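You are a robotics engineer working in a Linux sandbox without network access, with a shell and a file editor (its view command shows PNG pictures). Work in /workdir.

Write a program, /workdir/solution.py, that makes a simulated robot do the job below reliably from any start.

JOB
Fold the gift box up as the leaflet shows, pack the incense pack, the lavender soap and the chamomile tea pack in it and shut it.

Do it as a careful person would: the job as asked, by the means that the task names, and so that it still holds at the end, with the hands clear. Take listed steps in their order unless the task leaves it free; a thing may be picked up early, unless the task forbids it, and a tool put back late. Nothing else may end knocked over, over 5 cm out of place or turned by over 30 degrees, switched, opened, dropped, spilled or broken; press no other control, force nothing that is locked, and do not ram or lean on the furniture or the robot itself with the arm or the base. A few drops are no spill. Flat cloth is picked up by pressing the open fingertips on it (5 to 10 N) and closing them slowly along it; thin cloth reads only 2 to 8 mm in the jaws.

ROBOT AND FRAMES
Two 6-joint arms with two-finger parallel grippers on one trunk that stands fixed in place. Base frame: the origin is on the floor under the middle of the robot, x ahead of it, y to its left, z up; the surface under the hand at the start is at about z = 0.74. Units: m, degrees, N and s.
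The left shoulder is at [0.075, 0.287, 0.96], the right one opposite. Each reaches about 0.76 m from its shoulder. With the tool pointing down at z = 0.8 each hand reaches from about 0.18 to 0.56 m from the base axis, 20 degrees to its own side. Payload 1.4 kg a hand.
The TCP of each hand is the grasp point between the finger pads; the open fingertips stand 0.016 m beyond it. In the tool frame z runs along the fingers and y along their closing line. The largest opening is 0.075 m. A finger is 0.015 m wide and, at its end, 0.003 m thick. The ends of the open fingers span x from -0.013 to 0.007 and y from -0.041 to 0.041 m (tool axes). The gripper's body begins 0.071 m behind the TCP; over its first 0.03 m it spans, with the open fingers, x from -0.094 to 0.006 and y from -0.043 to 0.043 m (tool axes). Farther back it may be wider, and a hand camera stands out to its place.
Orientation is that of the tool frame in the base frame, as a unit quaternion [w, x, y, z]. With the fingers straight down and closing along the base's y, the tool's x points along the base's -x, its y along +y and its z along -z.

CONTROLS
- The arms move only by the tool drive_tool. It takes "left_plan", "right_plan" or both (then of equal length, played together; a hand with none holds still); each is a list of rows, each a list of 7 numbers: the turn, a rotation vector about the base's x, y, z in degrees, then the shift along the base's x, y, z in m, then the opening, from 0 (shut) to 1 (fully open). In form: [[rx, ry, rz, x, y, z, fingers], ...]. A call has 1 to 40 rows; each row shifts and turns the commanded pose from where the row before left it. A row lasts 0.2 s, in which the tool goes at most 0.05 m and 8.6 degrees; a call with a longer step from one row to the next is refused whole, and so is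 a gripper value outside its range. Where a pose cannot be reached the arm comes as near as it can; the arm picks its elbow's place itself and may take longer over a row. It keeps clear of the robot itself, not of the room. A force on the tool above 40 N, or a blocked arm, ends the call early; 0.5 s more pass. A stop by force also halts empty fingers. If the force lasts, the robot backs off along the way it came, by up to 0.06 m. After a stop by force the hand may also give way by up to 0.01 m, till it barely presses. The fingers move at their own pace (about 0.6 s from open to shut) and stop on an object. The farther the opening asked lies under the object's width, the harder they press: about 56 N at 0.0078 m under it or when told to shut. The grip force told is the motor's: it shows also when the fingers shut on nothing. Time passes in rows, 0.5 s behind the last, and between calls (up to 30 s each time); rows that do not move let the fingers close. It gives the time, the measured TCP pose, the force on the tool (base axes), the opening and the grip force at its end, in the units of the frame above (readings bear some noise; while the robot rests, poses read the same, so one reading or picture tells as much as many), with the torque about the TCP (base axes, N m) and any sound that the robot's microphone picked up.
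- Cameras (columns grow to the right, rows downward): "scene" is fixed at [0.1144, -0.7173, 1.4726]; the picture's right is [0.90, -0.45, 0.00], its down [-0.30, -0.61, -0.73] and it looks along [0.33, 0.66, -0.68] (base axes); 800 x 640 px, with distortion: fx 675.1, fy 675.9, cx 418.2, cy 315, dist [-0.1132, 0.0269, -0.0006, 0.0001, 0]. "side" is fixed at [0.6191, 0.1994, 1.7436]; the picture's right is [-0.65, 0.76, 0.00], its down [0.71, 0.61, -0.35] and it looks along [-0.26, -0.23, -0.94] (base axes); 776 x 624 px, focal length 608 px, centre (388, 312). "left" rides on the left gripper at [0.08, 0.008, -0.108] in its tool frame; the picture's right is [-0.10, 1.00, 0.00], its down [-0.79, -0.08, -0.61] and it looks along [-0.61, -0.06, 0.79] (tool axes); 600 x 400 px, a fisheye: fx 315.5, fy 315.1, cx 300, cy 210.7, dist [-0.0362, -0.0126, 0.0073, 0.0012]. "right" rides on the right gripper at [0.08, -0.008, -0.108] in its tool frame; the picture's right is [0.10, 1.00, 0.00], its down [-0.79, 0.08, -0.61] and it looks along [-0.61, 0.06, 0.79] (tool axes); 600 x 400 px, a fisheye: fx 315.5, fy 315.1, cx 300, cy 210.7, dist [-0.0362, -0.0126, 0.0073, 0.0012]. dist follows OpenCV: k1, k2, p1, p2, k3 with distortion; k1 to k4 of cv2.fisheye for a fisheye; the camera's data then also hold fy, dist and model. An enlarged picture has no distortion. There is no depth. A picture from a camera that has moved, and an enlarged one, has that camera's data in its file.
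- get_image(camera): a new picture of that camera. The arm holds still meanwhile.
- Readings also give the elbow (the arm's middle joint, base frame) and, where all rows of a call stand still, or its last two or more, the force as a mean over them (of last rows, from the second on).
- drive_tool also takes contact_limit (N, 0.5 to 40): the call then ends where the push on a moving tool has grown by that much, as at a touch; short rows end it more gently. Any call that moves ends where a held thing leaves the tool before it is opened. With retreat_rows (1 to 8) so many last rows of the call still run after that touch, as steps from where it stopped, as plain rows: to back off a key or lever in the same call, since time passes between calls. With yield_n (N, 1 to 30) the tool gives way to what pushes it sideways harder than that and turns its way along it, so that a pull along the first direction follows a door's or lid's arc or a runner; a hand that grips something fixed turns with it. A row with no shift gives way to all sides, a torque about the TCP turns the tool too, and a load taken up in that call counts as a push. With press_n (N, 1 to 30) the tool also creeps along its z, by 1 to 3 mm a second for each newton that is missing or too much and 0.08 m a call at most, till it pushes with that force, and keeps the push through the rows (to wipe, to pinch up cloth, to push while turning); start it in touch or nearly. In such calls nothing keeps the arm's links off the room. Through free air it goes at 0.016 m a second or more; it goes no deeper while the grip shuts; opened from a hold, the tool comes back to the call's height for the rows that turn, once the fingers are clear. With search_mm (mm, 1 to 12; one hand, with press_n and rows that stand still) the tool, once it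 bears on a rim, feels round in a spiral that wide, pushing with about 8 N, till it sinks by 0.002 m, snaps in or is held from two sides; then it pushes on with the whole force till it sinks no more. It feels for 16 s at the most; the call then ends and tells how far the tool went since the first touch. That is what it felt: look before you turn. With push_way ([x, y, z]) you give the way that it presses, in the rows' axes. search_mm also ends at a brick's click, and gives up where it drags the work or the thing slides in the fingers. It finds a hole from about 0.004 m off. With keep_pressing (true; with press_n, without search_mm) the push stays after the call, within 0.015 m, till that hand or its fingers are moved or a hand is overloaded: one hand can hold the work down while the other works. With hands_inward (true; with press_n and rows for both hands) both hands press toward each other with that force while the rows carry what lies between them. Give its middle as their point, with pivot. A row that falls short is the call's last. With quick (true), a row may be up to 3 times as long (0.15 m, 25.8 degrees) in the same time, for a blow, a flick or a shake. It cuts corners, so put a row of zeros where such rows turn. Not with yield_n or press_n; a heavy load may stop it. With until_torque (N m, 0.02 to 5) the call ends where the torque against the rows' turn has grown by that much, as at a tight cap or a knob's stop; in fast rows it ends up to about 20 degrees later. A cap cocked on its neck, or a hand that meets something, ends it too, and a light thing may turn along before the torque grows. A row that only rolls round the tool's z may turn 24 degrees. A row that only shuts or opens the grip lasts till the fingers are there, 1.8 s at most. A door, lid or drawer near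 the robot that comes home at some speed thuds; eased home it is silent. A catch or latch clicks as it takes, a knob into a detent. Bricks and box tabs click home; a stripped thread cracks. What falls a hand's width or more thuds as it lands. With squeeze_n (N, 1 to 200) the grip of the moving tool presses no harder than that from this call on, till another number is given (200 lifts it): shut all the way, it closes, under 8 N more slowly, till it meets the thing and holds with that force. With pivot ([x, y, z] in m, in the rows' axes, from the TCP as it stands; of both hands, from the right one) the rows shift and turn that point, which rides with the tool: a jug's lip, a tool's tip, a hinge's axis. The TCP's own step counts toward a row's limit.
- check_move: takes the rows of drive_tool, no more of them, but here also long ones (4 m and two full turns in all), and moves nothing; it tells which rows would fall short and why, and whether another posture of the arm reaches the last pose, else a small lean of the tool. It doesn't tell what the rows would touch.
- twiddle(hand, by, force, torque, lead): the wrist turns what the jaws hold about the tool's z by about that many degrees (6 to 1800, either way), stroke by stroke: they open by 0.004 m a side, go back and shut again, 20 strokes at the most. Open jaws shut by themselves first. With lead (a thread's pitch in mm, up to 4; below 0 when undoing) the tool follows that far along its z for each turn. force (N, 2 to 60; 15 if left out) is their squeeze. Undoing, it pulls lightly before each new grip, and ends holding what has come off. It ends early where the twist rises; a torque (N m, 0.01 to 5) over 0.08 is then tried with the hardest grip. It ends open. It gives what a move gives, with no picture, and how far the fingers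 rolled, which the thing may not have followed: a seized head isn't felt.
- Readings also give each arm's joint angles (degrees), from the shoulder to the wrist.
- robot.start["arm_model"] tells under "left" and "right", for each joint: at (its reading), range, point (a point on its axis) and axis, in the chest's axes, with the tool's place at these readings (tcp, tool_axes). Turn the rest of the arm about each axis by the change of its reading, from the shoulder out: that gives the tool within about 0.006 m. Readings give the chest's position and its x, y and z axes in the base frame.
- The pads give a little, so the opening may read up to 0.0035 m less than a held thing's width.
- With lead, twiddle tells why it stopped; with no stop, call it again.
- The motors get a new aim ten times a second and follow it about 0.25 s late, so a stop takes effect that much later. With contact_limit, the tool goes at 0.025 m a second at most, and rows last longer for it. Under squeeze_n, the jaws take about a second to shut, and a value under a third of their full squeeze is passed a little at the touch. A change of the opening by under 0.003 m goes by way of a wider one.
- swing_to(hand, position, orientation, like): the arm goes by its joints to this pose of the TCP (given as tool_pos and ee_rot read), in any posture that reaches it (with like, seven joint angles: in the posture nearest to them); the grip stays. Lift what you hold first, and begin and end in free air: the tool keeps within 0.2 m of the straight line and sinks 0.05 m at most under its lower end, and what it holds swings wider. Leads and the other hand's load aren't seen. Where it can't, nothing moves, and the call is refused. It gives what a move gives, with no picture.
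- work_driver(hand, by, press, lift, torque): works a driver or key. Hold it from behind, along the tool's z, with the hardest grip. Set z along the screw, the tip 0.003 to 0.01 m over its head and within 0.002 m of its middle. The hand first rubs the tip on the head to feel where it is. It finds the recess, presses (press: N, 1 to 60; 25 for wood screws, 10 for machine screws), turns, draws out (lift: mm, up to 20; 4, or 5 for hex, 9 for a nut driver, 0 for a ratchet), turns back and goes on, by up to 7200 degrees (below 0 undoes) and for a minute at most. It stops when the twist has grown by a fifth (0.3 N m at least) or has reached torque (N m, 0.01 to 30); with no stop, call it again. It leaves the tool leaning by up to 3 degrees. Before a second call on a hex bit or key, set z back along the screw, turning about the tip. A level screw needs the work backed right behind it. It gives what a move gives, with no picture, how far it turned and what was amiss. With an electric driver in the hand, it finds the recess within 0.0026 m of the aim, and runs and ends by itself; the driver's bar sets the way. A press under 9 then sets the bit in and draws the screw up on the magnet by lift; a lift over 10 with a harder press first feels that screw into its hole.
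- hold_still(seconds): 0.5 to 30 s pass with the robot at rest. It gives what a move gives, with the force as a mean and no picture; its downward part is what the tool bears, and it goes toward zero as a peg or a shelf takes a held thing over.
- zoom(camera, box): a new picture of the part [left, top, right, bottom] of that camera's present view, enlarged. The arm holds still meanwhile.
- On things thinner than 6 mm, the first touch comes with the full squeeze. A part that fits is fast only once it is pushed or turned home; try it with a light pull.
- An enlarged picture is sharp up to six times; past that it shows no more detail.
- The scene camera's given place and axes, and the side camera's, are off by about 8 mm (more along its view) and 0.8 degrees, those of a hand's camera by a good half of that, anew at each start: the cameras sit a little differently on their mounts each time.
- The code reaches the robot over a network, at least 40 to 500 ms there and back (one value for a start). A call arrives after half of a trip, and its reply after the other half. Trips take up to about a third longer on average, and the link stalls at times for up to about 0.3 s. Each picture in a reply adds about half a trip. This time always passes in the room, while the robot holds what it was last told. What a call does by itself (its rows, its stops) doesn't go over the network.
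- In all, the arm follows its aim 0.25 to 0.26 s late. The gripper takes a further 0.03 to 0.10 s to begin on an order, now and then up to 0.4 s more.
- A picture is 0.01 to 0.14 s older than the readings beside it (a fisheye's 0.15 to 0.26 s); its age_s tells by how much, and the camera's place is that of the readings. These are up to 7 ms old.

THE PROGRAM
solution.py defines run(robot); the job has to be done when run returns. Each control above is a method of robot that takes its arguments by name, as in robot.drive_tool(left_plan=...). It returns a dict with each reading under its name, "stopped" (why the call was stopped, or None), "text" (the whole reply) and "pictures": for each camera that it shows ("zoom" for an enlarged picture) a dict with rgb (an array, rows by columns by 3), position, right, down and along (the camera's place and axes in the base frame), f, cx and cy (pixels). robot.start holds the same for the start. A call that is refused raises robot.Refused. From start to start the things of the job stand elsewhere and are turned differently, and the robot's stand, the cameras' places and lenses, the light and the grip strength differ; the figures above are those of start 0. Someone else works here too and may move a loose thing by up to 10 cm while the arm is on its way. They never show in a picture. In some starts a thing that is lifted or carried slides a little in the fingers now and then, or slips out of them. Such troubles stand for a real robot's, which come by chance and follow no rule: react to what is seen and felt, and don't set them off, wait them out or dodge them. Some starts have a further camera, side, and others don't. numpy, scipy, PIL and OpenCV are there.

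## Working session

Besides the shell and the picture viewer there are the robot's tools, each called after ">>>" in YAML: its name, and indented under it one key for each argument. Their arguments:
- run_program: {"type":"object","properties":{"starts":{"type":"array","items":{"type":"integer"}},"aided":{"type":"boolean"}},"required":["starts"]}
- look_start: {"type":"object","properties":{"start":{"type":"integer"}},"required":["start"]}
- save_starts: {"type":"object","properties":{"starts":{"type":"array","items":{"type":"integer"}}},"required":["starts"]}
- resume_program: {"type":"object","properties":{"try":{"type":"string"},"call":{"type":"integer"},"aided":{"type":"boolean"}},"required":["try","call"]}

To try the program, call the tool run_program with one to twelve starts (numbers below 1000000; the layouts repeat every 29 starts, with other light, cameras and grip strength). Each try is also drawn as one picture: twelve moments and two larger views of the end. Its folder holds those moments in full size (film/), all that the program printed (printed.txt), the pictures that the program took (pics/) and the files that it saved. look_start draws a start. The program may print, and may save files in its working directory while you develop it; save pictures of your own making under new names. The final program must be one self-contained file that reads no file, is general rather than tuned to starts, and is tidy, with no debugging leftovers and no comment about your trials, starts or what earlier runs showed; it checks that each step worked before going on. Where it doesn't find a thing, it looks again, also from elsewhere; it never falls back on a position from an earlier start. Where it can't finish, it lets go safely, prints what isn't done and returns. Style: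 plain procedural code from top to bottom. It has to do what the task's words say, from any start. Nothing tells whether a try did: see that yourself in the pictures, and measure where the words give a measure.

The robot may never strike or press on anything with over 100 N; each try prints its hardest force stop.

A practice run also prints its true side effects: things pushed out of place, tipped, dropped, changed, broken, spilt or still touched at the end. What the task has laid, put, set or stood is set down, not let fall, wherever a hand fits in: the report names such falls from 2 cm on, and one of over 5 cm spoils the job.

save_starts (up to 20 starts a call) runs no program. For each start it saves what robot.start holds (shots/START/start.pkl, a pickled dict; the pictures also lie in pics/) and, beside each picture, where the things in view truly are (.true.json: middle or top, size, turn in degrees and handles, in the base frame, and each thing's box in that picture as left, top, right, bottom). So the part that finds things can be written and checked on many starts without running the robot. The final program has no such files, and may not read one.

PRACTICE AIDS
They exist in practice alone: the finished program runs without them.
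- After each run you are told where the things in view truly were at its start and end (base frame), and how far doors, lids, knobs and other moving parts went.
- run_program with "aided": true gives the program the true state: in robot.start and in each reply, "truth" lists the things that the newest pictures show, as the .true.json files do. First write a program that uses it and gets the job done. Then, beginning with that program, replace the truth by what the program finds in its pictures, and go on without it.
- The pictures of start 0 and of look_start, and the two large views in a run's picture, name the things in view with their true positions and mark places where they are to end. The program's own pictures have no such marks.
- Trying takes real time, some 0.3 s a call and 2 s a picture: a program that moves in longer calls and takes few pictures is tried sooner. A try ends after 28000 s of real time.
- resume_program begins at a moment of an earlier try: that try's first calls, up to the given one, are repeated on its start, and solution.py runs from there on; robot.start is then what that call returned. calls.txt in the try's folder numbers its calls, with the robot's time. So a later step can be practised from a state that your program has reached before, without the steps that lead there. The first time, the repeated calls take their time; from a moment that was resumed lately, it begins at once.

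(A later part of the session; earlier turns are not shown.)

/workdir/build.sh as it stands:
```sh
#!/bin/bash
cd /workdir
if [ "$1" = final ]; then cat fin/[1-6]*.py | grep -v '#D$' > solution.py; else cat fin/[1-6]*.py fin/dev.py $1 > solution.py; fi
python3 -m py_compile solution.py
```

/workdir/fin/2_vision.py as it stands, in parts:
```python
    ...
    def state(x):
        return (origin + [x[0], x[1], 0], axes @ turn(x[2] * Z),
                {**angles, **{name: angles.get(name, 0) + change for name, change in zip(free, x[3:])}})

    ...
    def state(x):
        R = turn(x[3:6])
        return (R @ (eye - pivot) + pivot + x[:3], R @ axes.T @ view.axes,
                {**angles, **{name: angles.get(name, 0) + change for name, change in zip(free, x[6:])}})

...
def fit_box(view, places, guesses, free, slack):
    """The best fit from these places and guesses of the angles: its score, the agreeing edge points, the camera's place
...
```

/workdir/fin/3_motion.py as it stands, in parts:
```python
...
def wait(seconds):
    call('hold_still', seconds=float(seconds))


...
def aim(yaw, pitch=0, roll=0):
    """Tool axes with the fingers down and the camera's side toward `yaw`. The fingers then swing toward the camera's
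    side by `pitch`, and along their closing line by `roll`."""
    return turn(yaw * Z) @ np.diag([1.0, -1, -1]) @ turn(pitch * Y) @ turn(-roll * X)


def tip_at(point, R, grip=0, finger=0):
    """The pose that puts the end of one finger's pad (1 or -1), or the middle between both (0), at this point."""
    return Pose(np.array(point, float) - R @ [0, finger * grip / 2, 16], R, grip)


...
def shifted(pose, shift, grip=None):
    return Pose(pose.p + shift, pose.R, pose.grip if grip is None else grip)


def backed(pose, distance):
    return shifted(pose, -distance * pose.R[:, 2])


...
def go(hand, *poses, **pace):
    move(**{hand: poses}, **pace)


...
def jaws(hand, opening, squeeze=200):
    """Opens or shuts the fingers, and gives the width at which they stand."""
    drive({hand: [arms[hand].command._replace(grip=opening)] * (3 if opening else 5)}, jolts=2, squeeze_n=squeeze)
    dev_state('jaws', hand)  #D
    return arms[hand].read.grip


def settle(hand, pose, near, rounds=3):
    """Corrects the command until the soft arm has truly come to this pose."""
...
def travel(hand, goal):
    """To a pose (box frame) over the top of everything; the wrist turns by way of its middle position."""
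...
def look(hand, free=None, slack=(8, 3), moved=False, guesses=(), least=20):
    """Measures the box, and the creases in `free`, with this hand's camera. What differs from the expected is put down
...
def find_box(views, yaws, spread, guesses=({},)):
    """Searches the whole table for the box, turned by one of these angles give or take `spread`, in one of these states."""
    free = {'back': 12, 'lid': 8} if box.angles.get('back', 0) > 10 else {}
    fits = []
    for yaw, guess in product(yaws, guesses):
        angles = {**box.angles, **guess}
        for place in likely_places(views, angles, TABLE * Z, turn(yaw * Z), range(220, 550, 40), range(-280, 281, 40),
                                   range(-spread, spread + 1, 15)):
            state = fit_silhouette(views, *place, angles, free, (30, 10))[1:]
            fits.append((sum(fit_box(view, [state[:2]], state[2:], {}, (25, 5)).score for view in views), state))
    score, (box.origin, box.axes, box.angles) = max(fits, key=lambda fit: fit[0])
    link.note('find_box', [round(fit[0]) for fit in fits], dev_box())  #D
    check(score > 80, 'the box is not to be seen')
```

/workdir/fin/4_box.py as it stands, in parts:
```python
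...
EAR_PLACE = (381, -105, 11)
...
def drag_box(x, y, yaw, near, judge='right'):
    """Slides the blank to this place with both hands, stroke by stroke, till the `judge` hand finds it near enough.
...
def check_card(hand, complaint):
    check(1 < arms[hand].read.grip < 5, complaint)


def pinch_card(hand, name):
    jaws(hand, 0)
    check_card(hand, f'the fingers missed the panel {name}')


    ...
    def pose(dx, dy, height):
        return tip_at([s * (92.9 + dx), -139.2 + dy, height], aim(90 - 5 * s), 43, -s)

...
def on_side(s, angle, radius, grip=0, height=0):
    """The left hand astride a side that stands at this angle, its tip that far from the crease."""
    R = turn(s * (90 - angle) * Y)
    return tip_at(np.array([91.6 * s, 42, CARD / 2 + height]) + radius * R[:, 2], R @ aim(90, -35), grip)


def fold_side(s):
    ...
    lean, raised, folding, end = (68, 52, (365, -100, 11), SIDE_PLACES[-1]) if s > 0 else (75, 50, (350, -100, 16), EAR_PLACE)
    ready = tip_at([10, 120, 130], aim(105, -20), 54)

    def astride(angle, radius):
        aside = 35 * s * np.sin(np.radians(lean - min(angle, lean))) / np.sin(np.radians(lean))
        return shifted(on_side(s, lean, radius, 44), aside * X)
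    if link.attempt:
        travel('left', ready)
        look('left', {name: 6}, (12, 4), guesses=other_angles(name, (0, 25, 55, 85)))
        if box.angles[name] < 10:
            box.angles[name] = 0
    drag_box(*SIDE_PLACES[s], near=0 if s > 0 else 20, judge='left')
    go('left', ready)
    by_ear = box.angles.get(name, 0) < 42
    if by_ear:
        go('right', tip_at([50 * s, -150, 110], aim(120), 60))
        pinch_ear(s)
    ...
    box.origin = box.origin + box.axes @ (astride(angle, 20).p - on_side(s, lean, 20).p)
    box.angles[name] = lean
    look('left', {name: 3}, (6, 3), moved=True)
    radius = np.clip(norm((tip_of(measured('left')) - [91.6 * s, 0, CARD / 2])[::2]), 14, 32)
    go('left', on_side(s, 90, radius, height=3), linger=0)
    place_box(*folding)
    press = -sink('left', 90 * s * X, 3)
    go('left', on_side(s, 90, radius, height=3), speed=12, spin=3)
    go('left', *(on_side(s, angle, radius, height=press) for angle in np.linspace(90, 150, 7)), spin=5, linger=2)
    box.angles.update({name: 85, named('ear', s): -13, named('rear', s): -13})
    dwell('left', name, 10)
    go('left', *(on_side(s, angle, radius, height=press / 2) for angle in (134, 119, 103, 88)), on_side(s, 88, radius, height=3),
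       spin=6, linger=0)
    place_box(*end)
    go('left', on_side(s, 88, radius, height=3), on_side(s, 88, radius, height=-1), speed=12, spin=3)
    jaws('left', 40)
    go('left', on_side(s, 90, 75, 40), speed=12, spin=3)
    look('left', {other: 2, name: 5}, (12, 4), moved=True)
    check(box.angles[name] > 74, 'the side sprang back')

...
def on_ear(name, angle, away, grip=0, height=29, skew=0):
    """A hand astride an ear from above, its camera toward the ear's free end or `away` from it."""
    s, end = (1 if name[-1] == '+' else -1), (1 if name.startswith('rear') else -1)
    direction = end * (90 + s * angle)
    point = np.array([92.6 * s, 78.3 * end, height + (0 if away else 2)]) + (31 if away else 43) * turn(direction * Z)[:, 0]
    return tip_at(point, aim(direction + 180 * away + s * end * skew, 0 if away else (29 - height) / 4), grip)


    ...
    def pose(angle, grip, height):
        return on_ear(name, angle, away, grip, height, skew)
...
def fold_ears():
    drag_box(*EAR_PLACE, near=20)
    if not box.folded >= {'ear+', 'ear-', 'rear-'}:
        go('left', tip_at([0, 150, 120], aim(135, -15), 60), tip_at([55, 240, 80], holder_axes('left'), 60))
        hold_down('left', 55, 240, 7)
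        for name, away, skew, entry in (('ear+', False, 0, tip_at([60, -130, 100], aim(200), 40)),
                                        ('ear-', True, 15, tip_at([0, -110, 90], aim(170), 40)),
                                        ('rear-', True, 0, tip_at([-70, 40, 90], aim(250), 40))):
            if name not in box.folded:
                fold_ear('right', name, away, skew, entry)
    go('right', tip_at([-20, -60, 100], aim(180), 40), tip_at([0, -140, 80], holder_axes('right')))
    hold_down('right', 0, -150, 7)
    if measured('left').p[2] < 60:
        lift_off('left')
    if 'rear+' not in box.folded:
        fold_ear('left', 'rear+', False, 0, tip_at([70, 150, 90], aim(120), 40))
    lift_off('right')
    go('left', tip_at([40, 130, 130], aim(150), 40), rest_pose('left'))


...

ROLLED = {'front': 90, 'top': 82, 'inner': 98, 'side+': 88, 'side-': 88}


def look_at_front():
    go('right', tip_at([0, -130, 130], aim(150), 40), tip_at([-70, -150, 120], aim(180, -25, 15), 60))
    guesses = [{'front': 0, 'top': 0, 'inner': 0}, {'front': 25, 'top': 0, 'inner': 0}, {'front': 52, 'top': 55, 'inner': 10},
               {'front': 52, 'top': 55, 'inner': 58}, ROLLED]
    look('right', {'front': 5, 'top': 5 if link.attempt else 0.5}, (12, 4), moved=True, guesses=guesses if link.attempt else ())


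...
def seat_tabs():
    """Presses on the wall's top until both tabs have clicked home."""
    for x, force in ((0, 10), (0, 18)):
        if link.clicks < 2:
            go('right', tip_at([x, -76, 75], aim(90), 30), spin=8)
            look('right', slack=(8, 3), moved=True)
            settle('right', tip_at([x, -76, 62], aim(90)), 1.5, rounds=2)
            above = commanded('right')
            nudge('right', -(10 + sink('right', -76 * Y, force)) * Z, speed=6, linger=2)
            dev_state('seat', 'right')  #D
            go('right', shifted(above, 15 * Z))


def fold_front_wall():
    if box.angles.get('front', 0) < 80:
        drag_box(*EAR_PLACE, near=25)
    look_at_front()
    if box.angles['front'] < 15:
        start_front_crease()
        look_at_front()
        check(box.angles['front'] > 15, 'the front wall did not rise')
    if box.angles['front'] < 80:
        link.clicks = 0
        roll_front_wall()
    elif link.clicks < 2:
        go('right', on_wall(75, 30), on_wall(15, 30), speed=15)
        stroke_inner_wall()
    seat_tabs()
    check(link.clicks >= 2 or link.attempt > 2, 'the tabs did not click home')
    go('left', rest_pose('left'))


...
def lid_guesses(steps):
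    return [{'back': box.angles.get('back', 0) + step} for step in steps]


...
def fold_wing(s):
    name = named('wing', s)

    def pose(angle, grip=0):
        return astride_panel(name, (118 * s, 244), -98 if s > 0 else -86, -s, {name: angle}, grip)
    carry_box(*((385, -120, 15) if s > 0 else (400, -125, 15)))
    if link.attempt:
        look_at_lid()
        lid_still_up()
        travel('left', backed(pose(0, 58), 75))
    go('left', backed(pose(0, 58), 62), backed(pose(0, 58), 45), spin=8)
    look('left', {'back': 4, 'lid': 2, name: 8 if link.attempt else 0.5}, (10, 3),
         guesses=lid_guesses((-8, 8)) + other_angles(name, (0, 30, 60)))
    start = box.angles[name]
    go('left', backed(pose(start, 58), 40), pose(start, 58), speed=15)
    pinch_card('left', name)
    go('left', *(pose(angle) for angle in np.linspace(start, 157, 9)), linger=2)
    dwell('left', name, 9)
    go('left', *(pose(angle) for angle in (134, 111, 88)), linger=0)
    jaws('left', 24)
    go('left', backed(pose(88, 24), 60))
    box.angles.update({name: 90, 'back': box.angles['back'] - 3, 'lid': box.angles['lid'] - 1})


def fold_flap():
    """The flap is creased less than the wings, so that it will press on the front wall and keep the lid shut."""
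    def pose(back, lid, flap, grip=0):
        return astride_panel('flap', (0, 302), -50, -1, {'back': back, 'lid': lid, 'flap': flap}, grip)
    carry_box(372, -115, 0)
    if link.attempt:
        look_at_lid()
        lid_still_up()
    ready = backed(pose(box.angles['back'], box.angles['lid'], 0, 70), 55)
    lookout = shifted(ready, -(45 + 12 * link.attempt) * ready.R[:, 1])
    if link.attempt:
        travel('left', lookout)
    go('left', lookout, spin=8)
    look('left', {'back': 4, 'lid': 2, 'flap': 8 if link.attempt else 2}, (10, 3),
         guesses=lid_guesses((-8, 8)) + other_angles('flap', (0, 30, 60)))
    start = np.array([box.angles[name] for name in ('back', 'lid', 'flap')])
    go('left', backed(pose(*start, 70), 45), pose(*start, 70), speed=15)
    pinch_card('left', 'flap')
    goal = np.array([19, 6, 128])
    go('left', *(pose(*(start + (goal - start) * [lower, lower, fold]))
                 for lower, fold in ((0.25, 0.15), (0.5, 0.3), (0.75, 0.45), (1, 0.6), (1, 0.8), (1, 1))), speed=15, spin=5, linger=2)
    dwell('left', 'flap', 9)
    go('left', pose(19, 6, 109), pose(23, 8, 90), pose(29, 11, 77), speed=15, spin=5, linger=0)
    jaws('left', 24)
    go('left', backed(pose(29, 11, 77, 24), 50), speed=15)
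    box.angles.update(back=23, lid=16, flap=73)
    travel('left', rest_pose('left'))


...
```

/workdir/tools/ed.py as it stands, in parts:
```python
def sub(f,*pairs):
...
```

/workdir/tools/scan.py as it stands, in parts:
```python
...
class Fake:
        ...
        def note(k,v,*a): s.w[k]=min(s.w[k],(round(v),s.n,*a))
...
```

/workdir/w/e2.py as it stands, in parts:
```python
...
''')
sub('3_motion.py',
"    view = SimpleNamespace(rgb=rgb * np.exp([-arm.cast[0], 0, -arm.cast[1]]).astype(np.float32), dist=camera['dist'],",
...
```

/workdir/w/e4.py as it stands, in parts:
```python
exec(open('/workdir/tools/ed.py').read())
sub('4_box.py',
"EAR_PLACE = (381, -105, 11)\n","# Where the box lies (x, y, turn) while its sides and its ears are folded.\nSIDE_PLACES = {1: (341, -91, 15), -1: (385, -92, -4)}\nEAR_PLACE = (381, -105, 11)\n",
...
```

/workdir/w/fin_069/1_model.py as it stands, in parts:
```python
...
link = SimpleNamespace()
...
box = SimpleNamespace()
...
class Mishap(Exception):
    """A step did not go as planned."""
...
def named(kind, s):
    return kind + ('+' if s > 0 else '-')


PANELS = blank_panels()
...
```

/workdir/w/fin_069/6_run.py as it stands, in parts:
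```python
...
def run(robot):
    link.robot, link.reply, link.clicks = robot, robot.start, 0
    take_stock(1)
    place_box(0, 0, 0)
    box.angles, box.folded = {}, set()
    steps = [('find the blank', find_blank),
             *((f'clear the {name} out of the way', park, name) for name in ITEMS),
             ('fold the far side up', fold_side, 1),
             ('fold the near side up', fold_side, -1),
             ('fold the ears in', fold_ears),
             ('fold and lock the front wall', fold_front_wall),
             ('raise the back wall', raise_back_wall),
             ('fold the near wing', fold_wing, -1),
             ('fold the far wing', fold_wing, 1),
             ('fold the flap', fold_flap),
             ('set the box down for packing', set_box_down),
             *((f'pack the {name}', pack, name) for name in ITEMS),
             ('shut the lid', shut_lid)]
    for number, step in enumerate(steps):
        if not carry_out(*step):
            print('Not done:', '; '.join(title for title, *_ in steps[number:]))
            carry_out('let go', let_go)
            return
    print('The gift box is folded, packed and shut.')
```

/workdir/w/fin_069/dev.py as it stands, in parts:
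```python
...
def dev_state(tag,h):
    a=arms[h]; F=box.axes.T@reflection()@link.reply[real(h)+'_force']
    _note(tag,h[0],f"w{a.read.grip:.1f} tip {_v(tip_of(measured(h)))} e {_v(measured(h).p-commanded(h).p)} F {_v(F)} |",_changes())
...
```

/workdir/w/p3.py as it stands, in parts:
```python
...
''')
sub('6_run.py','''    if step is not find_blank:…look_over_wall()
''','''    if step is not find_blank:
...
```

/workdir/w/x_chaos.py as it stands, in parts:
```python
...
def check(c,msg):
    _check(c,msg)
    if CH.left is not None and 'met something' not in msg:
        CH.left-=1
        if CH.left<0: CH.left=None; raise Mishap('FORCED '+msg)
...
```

```bash
cd /workdir && cp -r fin w/fin_072 && cat > w/p1.py <<'EOF'
exec(open('/workdir/tools/ed.py').read())
sub('3_motion.py',
'def other_angles(name, angles):…else []\n\n\n', '',
"""            fits.append((sum(fit_box(view, [state[:2]], state[2:], {}, (25, 5)).score for view in views), state))
    score, (box.origin, box.axes, box.angles) = max(fits, key=lambda fit: fit[0])""",
"""            fits.append((sum(fit_box(view, [state[:2]], state[2:], {}, (25, 5)).score for view in views), *state[:2], angles))
    score, box.origin, box.axes, box.angles = max(fits, key=lambda fit: fit[0])""")
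sub('4_box.py',
'def dwell(hand, name, seconds):…slid out of the fingers\')\n',
'''def overbend(hand, name, poses, seconds, kept, **pace):
    """Card keeps about 0.6 of the angle at which it is held for some seconds, so every crease is overbent. The angle
    that it will have `kept` is noted part by part, in case the panel slides out of the fingers on the way."""
    for part, share in ((poses[:len(poses) // 2], 0.15), (poses[len(poses) // 2:], 0.65)):
        box.angles[name] = max(box.angles[name], share * kept)
        go(hand, *part, **pace)
        check_card(hand, f'the panel {name} slid out of the fingers')
    box.angles[name] = kept
    wait(seconds)
    dev_state('dwell', hand)  #D
    check_card(hand, f'the panel {name} slid out of the fingers')
''',
"guesses=other_angles(name, (0, 25, 55, 85)))", "guesses=[{name: angle} for angle in (0, 25, 55, 85)])",
"""    go('left', *(on_side(s, angle, radius, height=press) for angle in np.linspace(90, 150, 7)), spin=5, linger=2)
    box.angles.update({name: 85, named('ear', s): -13, named('rear', s): -13})
    dwell('left', name, 10)
""","""    box.angles.update({named('ear', s): -13, named('rear', s): -13})
    overbend('left', name, [on_side(s, angle, radius, height=press) for angle in np.linspace(90, 150, 7)], 10, 85, spin=5)
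""",
"""    go(hand, entry, pose(-13, 40, 75)…    go(hand, on_ear(name, 85, away, 24, 70))
""","""    go(hand, entry, pose(box.angles[name], 40, 75), pose(box.angles[name], 40, 60), spin=8)
    look(hand, {'side+': 2, 'side-': 2, name: 5})
    start = box.angles[name]
    go(hand, pose(start, 40, 58), pose(start, 40, 29), speed=15)
    pinch_card(hand, name)
    overbend(hand, name, [on_ear(name, angle, away) for angle in np.linspace(start + skew, 149, 9)], 8, 88)
    go(hand, *(on_ear(name, angle, away) for angle in (128, 106, 85)), linger=0)
    jaws(hand, 24)
    go(hand, on_ear(name, 85, away, 24, 70))
""",
"if not box.folded >= {'ear+', 'ear-', 'rear-'}:", "if min(box.angles[name] for name in ('ear+', 'ear-', 'rear-')) < 80:",
"if name not in box.folded:", "if box.angles[name] < 80:",
"if 'rear+' not in box.folded:", "if box.angles['rear+'] < 80:",
"""'side+': 88, 'side-': 88}
""","""'side+': 88, 'side-': 88}
HALF_ROLLED = {'front': 50, 'top': 55, 'inner': 60}
WALL_STATES = ({'front': 0, 'top': 0, 'inner': 0}, {'front': 25, 'top': 0, 'inner': 0}, {'front': 50, 'top': 45, 'inner': 10}, HALF_ROLLED, ROLLED)
""",
"""    guesses = [{'front': 0…else ())
""","""    look('right', {'front': 5, 'top': 5 if link.attempt else 0.5}, (12, 4), moved=True, guesses=WALL_STATES if link.attempt else ())
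""",
"""    start = min(box.angles['front'], 35)…        go('right', pose(*stage), speed=10)
""","""    if box.angles.get('inner', 0) > 35:
        behind = tip_at([0, -160, 22], aim(180, -10, 35), 70, -1)
        go('right', shifted(behind, [0, -40, 50]), behind, speed=20)
        go('right', shifted(behind, 76 * Y), speed=10)
    else:
        start = min(box.angles['front'], 35)
        go('right', tip_at([0, -225, 70], aim(180, -10, 35)), shifted(pose(start, 0, 0, 28, 55, 0, 18), -35 * Y),
           pose(start, 0, 0, 28, 55, 0, 14), speed=20)
        for stage in ((40, 5, 5, 26, 55, 0, 2, 3), (60, 12, 8, 26, 58, 10, 2, 6), (78, 15, 10, 28, 62, 35, 2, 9), (90, 30, 12, 30, 65, 50, 2, 12)):
            go('right', pose(*stage), speed=10)
    box.angles.update(HALF_ROLLED)
    for stage in ((90, 50, 25, 32, 65, 54, 0, 10), (90, 65, 45, 35, 68, 54, -2, 6), (90, 75, 62, 38, 72, 48, -4, 2)):
        go('right', pose(*stage), speed=10)
""",
"""            look('right', slack=(8, 3), moved=True)
            settle""","""            look('right', moved=True, guesses=[HALF_ROLLED])
            check(box.angles['front'] > 80, 'the front wall sprang out')
            settle""",
"""def fold_front_wall():
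    if box.angles.get('front', 0) < 80:
        drag_box(*EAR_PLACE, near=25)
    look_at_front()
""","""def fold_front_wall():
    if link.attempt:
        look_at_front()
    if box.angles.get('front', 0) < 80:
        drag_box(*EAR_PLACE, near=25)
        look_at_front()
""",
"""        travel('left', backed(pose(0, 58), 75))…    dwell('left', name, 9)
""","""        travel('left', backed(pose(0, 58), 75))
    go('left', backed(pose(0, 58), 62), backed(pose(0, 58), 45), spin=8)
    look('left', {'back': 4, 'lid': 2, name: 0.5}, (10, 3), guesses=lid_guesses((-8, 8)))
    start = box.angles[name]
    go('left', backed(pose(start, 58), 40), pose(start, 58), speed=15)
    settle('left', pose(start, 58), 4, rounds=1)
    pinch_card('left', name)
    overbend('left', name, [pose(angle) for angle in np.linspace(start, 157, 9)], 9, 90)
""",
"""    box.angles.update({name: 90, 'back': box.angles['back'] - 3, 'lid': box.angles['lid'] - 1})""",
"""    box.angles.update(back=box.angles['back'] - 3, lid=box.angles['lid'] - 1)""",
"""'flap': 8 if link.attempt else 2}, (10, 3),
         guesses=lid_guesses((-8, 8)) + other_angles('flap', (0, 30, 60)))""", """'flap': 8 if link.attempt else 2}, (10, 3), guesses=lid_guesses((-8, 8)))""",
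"""    goal = np.array([19, 6, 128])…    dwell('left', 'flap', 9)
""","""    change = [19, 6, 128] - start
    shares = ((0.25, 0.15), (0.5, 0.3), (0.75, 0.45), (1, 0.6), (1, 0.8), (1, 1))
    overbend('left', 'flap', [pose(*(start + change * [lower, lower, fold])) for lower, fold in shares], 9, 73, speed=15, spin=5)
""",
"box.angles.update(back=23, lid=16, flap=73)", "box.angles.update(back=23, lid=16)")
sub('6_run.py', "box.angles, box.folded = {}, set()", "box.angles = dict.fromkeys(PANELS, 0)")
EOF
python3 w/p1.py && grep -n "angles.get" fin/*.py | cut -c1-170
```

```text
fin/1_model.py:107:        fold, point = turn(axis * angles.get(name, 0)), np.array([*point, 0.0])
fin/2_vision.py:156:                {**angles, **{name: angles.get(name, 0) + change for name, change in zip(free, x[3:])}})
fin/2_vision.py:247:              [start[2].get(name, 0) - angles.get(name, 0) for name in free]]
fin/2_vision.py:252:                {**angles, **{name: angles.get(name, 0) + change for name, change in zip(free, x[6:])}})
fin/3_motion.py:292:    free = {'back': 12, 'lid': 8} if box.angles.get('back', 0) > 10 else {}
fin/4_box.py:64:    hooks = HOOKS[hand] if hand == 'left' or box.angles.get('front', 0) < 5 else ()
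fin/4_box.py:76:    for y in (300, 260, 215, 160) if hand == 'left' else (-160, -105, -45) if box.angles.get('front', 0) < 5 else (-45,):
fin/4_box.py:77:        spot = flat_spot(hand, y, (-60, 70) if box.angles.get('side+', 0) < 10 else (-15, 15), shift, twist)
fin/4_box.py:189:    clear, depth = 4.5 + box.angles.get(named('side', s), 0) / 8, 1 + sink('right', pose(0, 0, 0).p, 3)
fin/4_box.py:222:    by_ear = box.angles.get(name, 0) < 42
fin/4_box.py:226:        held, start = commanded('right'), box.angles.get(name, 0)
fin/4_box.py:350:    if box.angles.get('inner', 0) > 35:
fin/4_box.py:407:    if box.angles.get('front', 0) < 80:
fin/4_box.py:480:    return [{'back': box.angles.get('back', 0) + step} for step in steps]
fin/4_box.py:499:    if box.angles.get('back', 0) < 12:
```

```bash
cd /workdir && python3 - <<'EOF'
import re
for f in ('2_vision.py','3_motion.py','4_box.py'):
    p='fin/'+f; s=open(p).read()
    s=re.sub(r"(angles|start\[2\])\.get\(((?:named\('side', s\))|[^,()]+), 0\)", r"\1[\2]", s)
    open(p,'w').write(s)
EOF
grep -n "\.get(" fin/[1-6]*.py | cut -c1-140
cat > w/x_slip.py <<'EOF'

import random
CH=SimpleNamespace(rng=None,done=set(),front=None)
def _rng():
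    CH.rng=CH.rng or random.Random(int(link.robot.start['pictures']['left']['rgb'].sum()))
    return CH.rng
_ob=overbend
def overbend(hand,name,poses,seconds,kept,**pace):
    if name not in CH.done and not name.startswith('side') and _rng().random()<0.4:
        k=_rng().randrange(1,len(poses)); p=poses[k]; link.note('FORCED slip',name,k,len(poses))
        out=backed(p._replace(grip=14),45); h=len(poses)//2
        a,b=(poses[:k+1],[]) if k<h else (poses[:h],poses[h:k+1])
        tail=[p._replace(grip=14),out,out._replace(grip=0)]
        if b: b=b+tail; a=a+[a[-1]]*(len(b)-len(a))
        else: a=a+tail; b=[a[-1]]*len(a)
        poses=a+b
    CH.done.add(name)
    _ob(hand,name,poses,seconds,kept,**pace)
_go=go
def go(hand,*poses,**pace):
    _go(hand,*poses,**pace)
    if CH.front is not None and hand=='right':
        CH.front-=1
        if CH.front<0: CH.front=None; raise Mishap('FORCED')
_roll=roll_front_wall
def roll_front_wall():
    if 'front' not in CH.done:
        CH.done.add('front'); CH.front=_rng().choice((3,5,6,7,8,9,10)); link.note('FORCED front',CH.front)
    _roll()
EOF
./build.sh && cat tools/dr.sh && tools/dr.sh "''" 3 2>&1 | tail -15; tools/dr.sh retry 3 2>&1 | tail -15
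```

```text
fin/1_model.py:107:        fold, point = turn(axis * angles.get(name, 0)), np.array([*point, 0.0])
#!/bin/bash
# tools/dr.sh "args" starts...
cd /workdir; A="$1"; shift
for s in "$@"; do echo $s; done | xargs -P2 -I{} sh -c "python3 tools/dry2.py {} $A > w/dry_{}.txt 2>&1"; for s in "$@"; do grep -v "table -[0-9] \|table [0-9] \|  put \|The gift\|calls" w/dry_$s.txt | cut -c1-200; done
start 3
  way ince right [ 486. -429.] tilt 15 (26, '46 47 47 47 47 48 48 48 85 85 85 74 80', 12, -180) 0.5
  271 /2 pack/carry_in/ask  box 14 ('item', 'rear-', 'right', 0)
  way lave left [603. 369.] tilt 25 (29, '47 47 47 47 47 47 47 81 113 117 118 116 100 84 79', 173, 90) 0.6
  way cham left [456. 369.] tilt 15 (28, '46 46 46 46 50 91 100 100 99 96 90 84 81 78', 162, 90) 0.7
start 3
  297 /3 start_afresh/let_go/jaws/ask  box 7 ('f+0', 'inner', 'right', 0)
  299 /5 start_afresh/let_go/ask  box 7 ('f+0', 'inner', 'right', 0)
  323 /3 start_afresh/let_go/jaws/ask  box 7 ('f+0', 'inner', 'right', 0)
  326 /5 start_afresh/let_go/ask  box 7 ('f+0', 'inner', 'right', 0)
  350 /3 start_afresh/let_go/jaws/ask  box 7 ('f+1', 'inner', 'right', 0)
  353 /5 start_afresh/let_go/ask  box 7 ('f+0', 'inner', 'right', 1)
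  377 /3 start_afresh/let_go/jaws/ask  box 7 ('f+0', 'inner', 'right', 0)
  379 /5 start_afresh/let_go/ask  box 7 ('f+0', 'inner', 'right', 0)
  way ince right [ 486. -429.] tilt 15 (26, '46 47 47 47 47 48 48 48 85 85 85 74 80', 12, -180) 0.8
  409 /2 pack/carry_in/ask  box 14 ('item', 'rear-', 'right', 0)
  way lave left [603. 369.] tilt 25 (29, '47 47 47 47 47 47 47 81 113 117 118 116 100 84 79', 173, 90) 0.8
  way cham left [456. 369.] tilt 15 (28, '46 46 46 46 50 91 100 100 99 96 90 84 81 78', 162, 90) 0.6
```

```bash
cd /workdir && ./build.sh w/x_slip.py
```

```text
(no output)
```

>>> run_program:
  starts: [61,62,63,65,66,67,68,69,70,75]
  aided: true

```text
start 61: the program ran to its end; ended at 1054 s after 543 calls; force stops 0; side effects: none; picture: runs/073_start61/film.png
truly, at the start (base frame, m): gift box middle [0.325, -0.016, 0.741], turned -16.0 degrees; incense pack middle [0.434, -0.3, 0.75], turned 123.0 degrees; gift box inside top [0.325, -0.014, 0.743], turned -16.0 degrees; lavender soap middle [0.629, 0.373, 0.75], turned 83.0 degrees; chamomile tea pack middle [0.529, 0.24, 0.75], turned -53.0 degrees; gift box front wall middle [0.295, -0.118, 0.741], turned to -0.0 degrees (shut 90.0, open 0.0); gift box wall top middle [0.288, -0.144, 0.741], turned to -0.0 degrees (shut 90.0, open 0.0); gift box left front ear middle [0.184, -0.087, 0.741], turned to -0.0 degrees (shut 90.0, open 0.0); gift box left side middle [0.214, 0.016, 0.741], turned to 0.0 degrees (shut 90.0, open 0.0); gift box inner wall middle [0.28, -0.17, 0.741], turned to 0.0 degrees (shut 90.0, open 0.0); gift box right front ear middle [0.406, -0.151, 0.741], turned to -0.0 degrees (shut 90.0, open 0.0); gift box right side middle [0.436, -0.048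, 0.741], turned to 0.0 degrees (shut 90.0, open 0.0); gift box back wall middle [0.354, 0.086, 0.741], turned to -0.0 degrees (shut 90.0, open 0.0); gift box left back ear middle [0.243, 0.117, 0.741], turned to 0.0 degrees (shut 90.0, open 0.0); gift box right back ear middle [0.465, 0.053, 0.741], turned to 0.0 degrees (shut 90.0, open 0.0); gift box lid flap middle [0.408, 0.275, 0.741], turned to 0.0 degrees (shut 90.0, open 0.0)
truly, at the end (base frame, m): gift box middle [0.39, -0.118, 0.742], turned 8.0 degrees; incense pack middle [0.582, -0.371, 0.75], turned 172.0 degrees; gift box inside top [0.39, -0.116, 0.743], turned 8.0 degrees; lavender soap middle [0.576, 0.368, 0.75], turned 8.0 degrees; chamomile tea pack middle [0.436, 0.4, 0.75], turned 20.0 degrees; gift box left front ear middle [0.336, -0.198, 0.768], turned to 103.3 degrees (shut 90.0, open 0.0); gift box wall top middle [0.409, -0.243, 0.751], turned to 133.0 degrees (shut 90.0, open 0.0); gift box inner wall middle [0.405, -0.217, 0.749], turned to 48.5 degrees (shut 90.0, open 0.0); gift box front wall middle [0.406, -0.222, 0.745], turned to 8.4 degrees (shut 90.0, open 0.0); gift box lid flap middle [0.346, 0.181, 0.742], turned to 0.0 degrees (shut 90.0, open 0.0); gift box left side middle [0.297, -0.132, 0.766], turned to 84.4 degrees (shut 90.0, open 0.0); gift box right front ear middle [0.465, -0.179, 0.768], turned to 103.5 degrees (shut 90.0, open 0.0); gift box lid middle [0.36, 0.086, 0.741], turned to 0.1 degrees (shut 90.0, open 0.0); gift box left lid wing middle [0.255, 0.074, 0.742], turned to 0.4 degrees (shut 90.0, open 0.0); gift box left back ear middle [0.312, -0.049, 0.768], turned to 85.8 degrees (shut 90.0, open 0.0); gift box right side middle [0.483, -0.104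, 0.766], turned to 85.5 degrees (shut 90.0, open 0.0)
truly, parts that move: gift box front wall turns from 90 (shut) to 0 (open) degrees: -0 at the start, -3 to 90.6 on the way, 8.4 at the end; gift box wall top turns from 90 (shut) to 0 (open) degrees: -0 at the start, -0.2 to 133.8 on the way, 133 at the end; gift box left front ear turns from 90 (shut) to 0 (open) degrees: -0 at the start, -27 to 148.5 on the way, 103.3 at the end; gift box left side turns from 90 (shut) to 0 (open) degrees: 0 at the start, 0 to 147.4 on the way, 84.4 at the end; gift box inner wall turns from 90 (shut) to 0 (open) degrees: 0 at the start, 0 to 56.9 on the way, 48.5 at the end; gift box right front ear turns from 90 (shut) to 0 (open) degrees: -0 at the start, -31.3 to 149.2 on the way, 103.5 at the end; gift box right side turns from 90 (shut) to 0 (open) degrees: 0 at the start, 0 to 149 on the way, 85.5 at the end; gift box back wall turns from 90 (shut) to 0 (open) degrees: -0 at the start, -3.8 to 2 on the way, -0.2 at the end
fold the ears in: the panel ear+ slid out of the fingers
fold and lock the front wall: FORCED
fold and lock the front wall: the inner wall did not come down
fold and lock the front wall: the inner wall did not come down
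fold and lock the front wall: the front wall sprang out
Not done: fold and lock the front wall; raise the back wall; fold the near wing; fold the far wing; fold the flap; set the box down for packing; pack the incense pack; pack the lavender soap; pack the chamomile tea pack; shut the lid

start 62: the program ran to its end; ended at 1672 s after 739 calls; force stops 0; side effects: none; picture: runs/073_start62/film.png
truly, at the start (base frame, m): gift box middle [0.412, -0.119, 0.741], turned -22.0 degrees; incense pack middle [0.607, -0.142, 0.75], turned 90.0 degrees; gift box inside top [0.412, -0.117, 0.743], turned -22.0 degrees; lavender soap middle [0.522, 0.397, 0.75], turned 76.0 degrees; chamomile tea pack middle [0.395, 0.322, 0.75], turned 87.0 degrees; gift box front wall middle [0.372, -0.217, 0.741], turned to -0.0 degrees (shut 90.0, open 0.0); gift box wall top middle [0.362, -0.242, 0.741], turned to -0.0 degrees (shut 90.0, open 0.0); gift box left side middle [0.304, -0.075, 0.741], turned to 0.0 degrees (shut 90.0, open 0.0); gift box left front ear middle [0.264, -0.175, 0.741], turned to -0.0 degrees (shut 90.0, open 0.0); gift box inner wall middle [0.352, -0.267, 0.741], turned to 0.0 degrees (shut 90.0, open 0.0); gift box right side middle [0.519, -0.162, 0.741], turned to 0.0 degrees (shut 90.0, open 0.0); gift box right front ear middle [0.478, -0.262, 0.741], turned to -0.0 degrees (shut 90.0, open 0.0); gift box back wall middle [0.451, -0.021, 0.741], turned to -0.0 degrees (shut 90.0, open 0.0); gift box left back ear middle [0.344, 0.022, 0.741], turned to 0.0 degrees (shut 90.0, open 0.0); gift box right back ear middle [0.558, -0.064, 0.741], turned to 0.0 degrees (shut 90.0, open 0.0); gift box left lid wing middle [0.393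, 0.115, 0.741], turned to 0.0 degrees (shut 90.0, open 0.0)
truly, at the end (base frame, m): gift box middle [0.384, -0.046, 0.741], turned 11.0 degrees; incense pack middle [0.38, 0.008, 0.753], turned 11.0 degrees; gift box inside top [0.384, -0.044, 0.743], turned 11.0 degrees; lavender soap middle [0.422, -0.052, 0.753], turned -80.0 degrees; chamomile tea pack middle [0.352, -0.071, 0.753], turned -79.0 degrees; gift box left front ear middle [0.338, -0.135, 0.766], turned to 89.6 degrees (shut 90.0, open 0.0); gift box wall top middle [0.399, -0.123, 0.79], turned to 80.8 degrees (shut 90.0, open 0.0); gift box front wall middle [0.4, -0.126, 0.766], turned to 89.5 degrees (shut 90.0, open 0.0); gift box inner wall middle [0.398, -0.119, 0.767], turned to 98.3 degrees (shut 90.0, open 0.0); gift box lid flap middle [0.397, -0.115, 0.763], turned to 85.0 degrees (shut 90.0, open 0.0); gift box left side middle [0.294, -0.064, 0.766], turned to 89.9 degrees (shut 90.0, open 0.0); gift box left lid wing middle [0.298, -0.058, 0.768], turned to 89.2 degrees (shut 90.0, open 0.0); gift box lid middle [0.383, -0.039, 0.786], turned to 94.7 degrees (shut 90.0, open 0.0); gift box back wall middle [0.368, 0.035, 0.766], turned to 87.7 degrees (shut 90.0, open 0.0); gift box left back ear middle [0.306, 0.019, 0.766], turned to 89.4 degrees (shut 90.0, open 0.0); gift box right back ear middle [0.433, 0.043, 0.766], turned to 89.4 degrees (shut 90.0, open 0.0)
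truly, parts that move: gift box front wall turns from 90 (shut) to 0 (open) degrees: -0 at the start, -5.6 to 90.7 on the way, 89.5 at the end; gift box wall top turns from 90 (shut) to 0 (open) degrees: -0 at the start, -0.1 to 98.1 on the way, 80.8 at the end; gift box left side turns from 90 (shut) to 0 (open) degrees: 0 at the start, 0 to 147.6 on the way, 89.9 at the end; gift box left front ear turns from 90 (shut) to 0 (open) degrees: -0 at the start, -27.6 to 148.4 on the way, 89.6 at the end; gift box inner wall turns from 90 (shut) to 0 (open) degrees: 0 at the start, -4.1 to 107.9 on the way, 98.3 at the end; gift box right side turns from 90 (shut) to 0 (open) degrees: 0 at the start, 0 to 152.8 on the way, 89.6 at the end; gift box right front ear turns from 90 (shut) to 0 (open) degrees: -0 at the start, -46.6 to 148.4 on the way, 89.6 at the end; gift box back wall turns from 90 (shut) to 0 (open) degrees: -0 at the start, -1.5 to 90.5 on the way, 87.7 at the end
fold the ears in: the panel rear- slid out of the fingers
fold and lock the front wall: FORCED
fold and lock the front wall: the box is not as it was thought to be
fold the near wing: the panel wing- slid out of the fingers
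The gift box is folded, packed and shut.

start 63: the program ran to its end; ended at 1161 s after 552 calls; force stops 0; side effects: none; picture: runs/073_start63/film.png
truly, at the start (base frame, m): gift box middle [0.361, -0.039, 0.741], turned 6.0 degrees; incense pack middle [0.547, -0.284, 0.75], turned -116.0 degrees; gift box inside top [0.361, -0.037, 0.743], turned 6.0 degrees; lavender soap middle [0.608, 0.24, 0.75], turned -173.0 degrees; chamomile tea pack middle [0.499, 0.307, 0.75], turned -33.0 degrees; gift box front wall middle [0.371, -0.144, 0.741], turned to -0.0 degrees (shut 90.0, open 0.0); gift box left front ear middle [0.257, -0.157, 0.741], turned to -0.0 degrees (shut 90.0, open 0.0); gift box left side middle [0.246, -0.051, 0.741], turned to 0.0 degrees (shut 90.0, open 0.0); gift box wall top middle [0.374, -0.172, 0.741], turned to -0.0 degrees (shut 90.0, open 0.0); gift box inner wall middle [0.377, -0.198, 0.741], turned to 0.0 degrees (shut 90.0, open 0.0); gift box right front ear middle [0.487, -0.135, 0.741], turned to -0.0 degrees (shut 90.0, open 0.0); gift box back wall middle [0.35, 0.066, 0.741], turned to -0.0 degrees (shut 90.0, open 0.0); gift box left back ear middle [0.236, 0.054, 0.741], turned to 0.0 degrees (shut 90.0, open 0.0); gift box right side middle [0.476, -0.028, 0.741], turned to 0.0 degrees (shut 90.0, open 0.0); gift box right back ear middle [0.465, 0.077, 0.741], turned to 0.0 degrees (shut 90.0, open 0.0); gift box lid flap middle [0.331, 0.262, 0.741], turned to 0.0 degrees (shut 90.0, open 0.0)
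truly, at the end (base frame, m): gift box middle [0.378, -0.043, 0.741], turned 11.0 degrees; incense pack middle [0.369, 0.012, 0.753], turned -170.0 degrees; gift box inside top [0.378, -0.041, 0.743], turned 11.0 degrees; lavender soap middle [0.418, -0.051, 0.753], turned 100.0 degrees; chamomile tea pack middle [0.348, -0.063, 0.753], turned -79.0 degrees; gift box left front ear middle [0.332, -0.131, 0.766], turned to 89.6 degrees (shut 90.0, open 0.0); gift box wall top middle [0.393, -0.12, 0.79], turned to 82.0 degrees (shut 90.0, open 0.0); gift box front wall middle [0.394, -0.123, 0.766], turned to 89.5 degrees (shut 90.0, open 0.0); gift box inner wall middle [0.392, -0.116, 0.767], turned to 97.1 degrees (shut 90.0, open 0.0); gift box lid flap middle [0.391, -0.112, 0.763], turned to 84.8 degrees (shut 90.0, open 0.0); gift box left side middle [0.289, -0.06, 0.766], turned to 89.9 degrees (shut 90.0, open 0.0); gift box left lid wing middle [0.292, -0.054, 0.768], turned to 88.5 degrees (shut 90.0, open 0.0); gift box lid middle [0.377, -0.036, 0.786], turned to 94.9 degrees (shut 90.0, open 0.0); gift box back wall middle [0.363, 0.039, 0.766], turned to 87.5 degrees (shut 90.0, open 0.0); gift box left back ear middle [0.301, 0.023, 0.765], turned to 89.4 degrees (shut 90.0, open 0.0); gift box right back ear middle [0.427, 0.046, 0.766], turned to 89.4 degrees (shut 90.0, open 0.0)
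truly, parts that move: gift box front wall turns from 90 (shut) to 0 (open) degrees: -0 at the start, -2.2 to 90.6 on the way, 89.5 at the end; gift box left front ear turns from 90 (shut) to 0 (open) degrees: -0 at the start, -25.2 to 147.5 on the way, 89.6 at the end; gift box left side turns from 90 (shut) to 0 (open) degrees: 0 at the start, 0 to 146.8 on the way, 89.9 at the end; gift box wall top turns from 90 (shut) to 0 (open) degrees: -0 at the start, -0.1 to 97.6 on the way, 82 at the end; gift box inner wall turns from 90 (shut) to 0 (open) degrees: 0 at the start, 0 to 100.4 on the way, 97.1 at the end; gift box right front ear turns from 90 (shut) to 0 (open) degrees: -0 at the start, -27.8 to 148.7 on the way, 89.6 at the end; gift box back wall turns from 90 (shut) to 0 (open) degrees: -0 at the start, -3.2 to 90.5 on the way, 87.5 at the end; gift box left back ear turns from 90 (shut) to 0 (open) degrees: 0 at the start, -25.6 to 149 on the way, 89.4 at the end
fold the ears in: the panel ear- slid out of the fingers
fold and lock the front wall: FORCED
The gift box is folded, packed and shut.

start 65: the program ran to its end; ended at 1453 s after 676 calls; force stops 0; side effects: none; picture: runs/073_start65/film.png
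truly, at the start (base frame, m): gift box middle [0.43, -0.194, 0.741], turned 16.0 degrees; incense pack middle [0.512, -0.454, 0.75], turned 154.0 degrees; gift box inside top [0.429, -0.192, 0.743], turned 16.0 degrees; lavender soap middle [0.605, 0.142, 0.75], turned -29.0 degrees; chamomile tea pack middle [0.438, 0.267, 0.75], turned 171.0 degrees; gift box left side middle [0.319, -0.227, 0.741], turned to 0.0 degrees (shut 90.0, open 0.0); gift box left front ear middle [0.349, -0.33, 0.741], turned to -0.0 degrees (shut 90.0, open 0.0); gift box left back ear middle [0.289, -0.126, 0.741], turned to 0.0 degrees (shut 90.0, open 0.0); gift box front wall middle [0.46, -0.296, 0.741], turned to -0.0 degrees (shut 90.0, open 0.0); gift box back wall middle [0.4, -0.093, 0.741], turned to -0.0 degrees (shut 90.0, open 0.0); gift box wall top middle [0.467, -0.322, 0.741], turned to -0.0 degrees (shut 90.0, open 0.0); gift box inner wall middle [0.475, -0.348, 0.741], turned to 0.0 degrees (shut 90.0, open 0.0); gift box left lid wing middle [0.27, -0.023, 0.741], turned to 0.0 degrees (shut 90.0, open 0.0); gift box right side middle [0.541, -0.161, 0.741], turned to 0.0 degrees (shut 90.0, open 0.0); gift box lid middle [0.372, 0.004, 0.741], turned to 0.0 degrees (shut 90.0, open 0.0); gift box right front ear middle [0.571, -0.265, 0.741], turned to -0.0 degrees (shut 90.0, open 0.0)
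truly, at the end (base frame, m): gift box middle [0.377, -0.047, 0.741], turned 11.0 degrees; incense pack middle [0.37, 0.005, 0.753], turned -169.0 degrees; gift box inside top [0.377, -0.045, 0.743], turned 11.0 degrees; lavender soap middle [0.419, -0.051, 0.753], turned -78.0 degrees; chamomile tea pack middle [0.345, -0.068, 0.753], turned 101.0 degrees; gift box left front ear middle [0.331, -0.136, 0.766], turned to 89.6 degrees (shut 90.0, open 0.0); gift box wall top middle [0.392, -0.124, 0.79], turned to 82.6 degrees (shut 90.0, open 0.0); gift box front wall middle [0.393, -0.127, 0.766], turned to 89.4 degrees (shut 90.0, open 0.0); gift box inner wall middle [0.391, -0.12, 0.767], turned to 96.5 degrees (shut 90.0, open 0.0); gift box lid flap middle [0.391, -0.116, 0.764], turned to 85.2 degrees (shut 90.0, open 0.0); gift box left side middle [0.287, -0.064, 0.766], turned to 89.6 degrees (shut 90.0, open 0.0); gift box left lid wing middle [0.29, -0.059, 0.768], turned to 87.8 degrees (shut 90.0, open 0.0); gift box right front ear middle [0.453, -0.112, 0.766], turned to 89.6 degrees (shut 90.0, open 0.0); gift box lid middle [0.376, -0.04, 0.786], turned to 94.6 degrees (shut 90.0, open 0.0); gift box back wall middle [0.362, 0.034, 0.766], turned to 87.8 degrees (shut 90.0, open 0.0); gift box left back ear middle [0.299, 0.018, 0.766], turned to 89.4 degrees (shut 90.0, open 0.0)
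truly, parts that move: gift box left side turns from 90 (shut) to 0 (open) degrees: 0 at the start, 0 to 147.6 on the way, 89.6 at the end; gift box left front ear turns from 90 (shut) to 0 (open) degrees: -0 at the start, -27.7 to 147.4 on the way, 89.6 at the end; gift box left back ear turns from 90 (shut) to 0 (open) degrees: 0 at the start, -27.8 to 149.8 on the way, 89.4 at the end; gift box front wall turns from 90 (shut) to 0 (open) degrees: -0 at the start, -3.9 to 91.4 on the way, 89.4 at the end; gift box back wall turns from 90 (shut) to 0 (open) degrees: -0 at the start, -3.3 to 90.5 on the way, 87.8 at the end; gift box wall top turns from 90 (shut) to 0 (open) degrees: -0 at the start, -0.2 to 96.1 on the way, 82.6 at the end; gift box inner wall turns from 90 (shut) to 0 (open) degrees: 0 at the start, 0 to 107.4 on the way, 96.5 at the end; gift box left lid wing turns from 90 (shut) to 0 (open) degrees: 0 at the start, 0 to 147.6 on the way, 87.8 at the end
fold the ears in: the panel ear- slid out of the fingers
fold the ears in: the panel rear- slid out of the fingers
fold and lock the front wall: FORCED
fold the near wing: the panel wing- slid out of the fingers
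The gift box is folded, packed and shut.

start 66: the program ran to its end; ended at 1397 s after 685 calls; force stops 0; side effects: none; picture: runs/073_start66/film.png
truly, at the start (base frame, m): gift box middle [0.466, -0.063, 0.741], turned 0.0 degrees; incense pack middle [0.674, -0.307, 0.75], turned -110.0 degrees; gift box inside top [0.466, -0.062, 0.743], turned 0.0 degrees; lavender soap middle [0.602, 0.245, 0.75], turned -53.0 degrees; chamomile tea pack middle [0.407, 0.349, 0.75], turned 97.0 degrees; gift box left lid wing middle [0.361, 0.146, 0.741], turned to 0.0 degrees (shut 90.0, open 0.0); gift box lid middle [0.466, 0.143, 0.741], turned to 0.0 degrees (shut 90.0, open 0.0); gift box lid flap middle [0.466, 0.239, 0.741], turned to 0.0 degrees (shut 90.0, open 0.0); gift box left front ear middle [0.35, -0.171, 0.741], turned to -0.0 degrees (shut 90.0, open 0.0); gift box left back ear middle [0.35, 0.042, 0.741], turned to 0.0 degrees (shut 90.0, open 0.0); gift box left side middle [0.35, -0.063, 0.741], turned to 0.0 degrees (shut 90.0, open 0.0); gift box back wall middle [0.466, 0.042, 0.741], turned to -0.0 degrees (shut 90.0, open 0.0); gift box front wall middle [0.465, -0.169, 0.741], turned to -0.0 degrees (shut 90.0, open 0.0); gift box wall top middle [0.465, -0.196, 0.741], turned to -0.0 degrees (shut 90.0, open 0.0); gift box inner wall middle [0.465, -0.223, 0.741], turned to 0.0 degrees (shut 90.0, open 0.0); gift box right lid wing middle [0.571, 0.146, 0.741], turned to 0.0 degrees (shut 90.0, open 0.0)
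truly, at the end (base frame, m): gift box middle [0.387, -0.058, 0.741], turned 6.0 degrees; incense pack middle [0.382, -0.003, 0.753], turned -174.0 degrees; gift box inside top [0.387, -0.056, 0.743], turned 6.0 degrees; lavender soap middle [0.426, -0.061, 0.753], turned -84.0 degrees; chamomile tea pack middle [0.35, -0.076, 0.753], turned -84.0 degrees; gift box left front ear middle [0.334, -0.142, 0.766], turned to 89.6 degrees (shut 90.0, open 0.0); gift box wall top middle [0.396, -0.136, 0.79], turned to 79.4 degrees (shut 90.0, open 0.0); gift box front wall middle [0.396, -0.139, 0.766], turned to 89.5 degrees (shut 90.0, open 0.0); gift box inner wall middle [0.395, -0.132, 0.767], turned to 99.7 degrees (shut 90.0, open 0.0); gift box lid flap middle [0.395, -0.128, 0.763], turned to 84.9 degrees (shut 90.0, open 0.0); gift box right front ear middle [0.458, -0.129, 0.766], turned to 89.6 degrees (shut 90.0, open 0.0); gift box left side middle [0.296, -0.068, 0.766], turned to 89.6 degrees (shut 90.0, open 0.0); gift box left lid wing middle [0.3, -0.063, 0.768], turned to 87.9 degrees (shut 90.0, open 0.0); gift box lid middle [0.386, -0.051, 0.786], turned to 94.7 degrees (shut 90.0, open 0.0); gift box left back ear middle [0.314, 0.013, 0.766], turned to 89.4 degrees (shut 90.0, open 0.0); gift box back wall middle [0.378, 0.024, 0.766], turned to 87.7 degrees (shut 90.0, open 0.0)
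truly, parts that move: gift box left lid wing turns from 90 (shut) to 0 (open) degrees: 0 at the start, -0.5 to 150.3 on the way, 87.9 at the end; gift box lid turns from 90 (shut) to 0 (open) degrees: 0 at the start, -0.9 to 94.7 on the way, 94.7 at the end; gift box lid flap turns from 90 (shut) to 0 (open) degrees: 0 at the start, -17.6 to 97.2 on the way, 84.9 at the end; gift box left front ear turns from 90 (shut) to 0 (open) degrees: -0 at the start, -31.3 to 150.1 on the way, 89.6 at the end; gift box left back ear turns from 90 (shut) to 0 (open) degrees: 0 at the start, -31.8 to 148.1 on the way, 89.4 at the end; gift box left side turns from 90 (shut) to 0 (open) degrees: 0 at the start, 0 to 149 on the way, 89.6 at the end; gift box back wall turns from 90 (shut) to 0 (open) degrees: -0 at the start, -1.6 to 90.5 on the way, 87.7 at the end; gift box front wall turns from 90 (shut) to 0 (open) degrees: -0 at the start, -1.2 to 90.6 on the way, 89.5 at the end
fold and lock the front wall: FORCED
fold and lock the front wall: the box is not as it was thought to be
fold and lock the front wall: the front wall sprang out
The gift box is folded, packed and shut.

start 67: the program ran to its end; ended at 1031 s after 439 calls; force stops 0; side effects: none; picture: runs/073_start67/film.png
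truly, at the start (base frame, m): gift box middle [0.417, -0.185, 0.741], turned 21.0 degrees; incense pack middle [0.468, -0.439, 0.75], turned 4.0 degrees; gift box inside top [0.417, -0.183, 0.743], turned 21.0 degrees; lavender soap middle [0.438, 0.322, 0.75], turned -64.0 degrees; chamomile tea pack middle [0.597, 0.279, 0.75], turned -81.0 degrees; gift box left front ear middle [0.348, -0.327, 0.741], turned to -0.0 degrees (shut 90.0, open 0.0); gift box front wall middle [0.455, -0.284, 0.741], turned to -0.0 degrees (shut 90.0, open 0.0); gift box left side middle [0.309, -0.227, 0.741], turned to 0.0 degrees (shut 90.0, open 0.0); gift box wall top middle [0.465, -0.309, 0.741], turned to -0.0 degrees (shut 90.0, open 0.0); gift box inner wall middle [0.475, -0.334, 0.741], turned to 0.0 degrees (shut 90.0, open 0.0); gift box lid flap middle [0.309, 0.097, 0.741], turned to 0.0 degrees (shut 90.0, open 0.0); gift box left lid wing middle [0.244, -0.028, 0.741], turned to 0.0 degrees (shut 90.0, open 0.0); gift box lid middle [0.343, 0.007, 0.741], turned to 0.0 degrees (shut 90.0, open 0.0); gift box left back ear middle [0.272, -0.128, 0.741], turned to 0.0 degrees (shut 90.0, open 0.0); gift box back wall middle [0.379, -0.086, 0.741], turned to -0.0 degrees (shut 90.0, open 0.0); gift box right front ear middle [0.564, -0.244, 0.741], turned to -0.0 degrees (shut 90.0, open 0.0)
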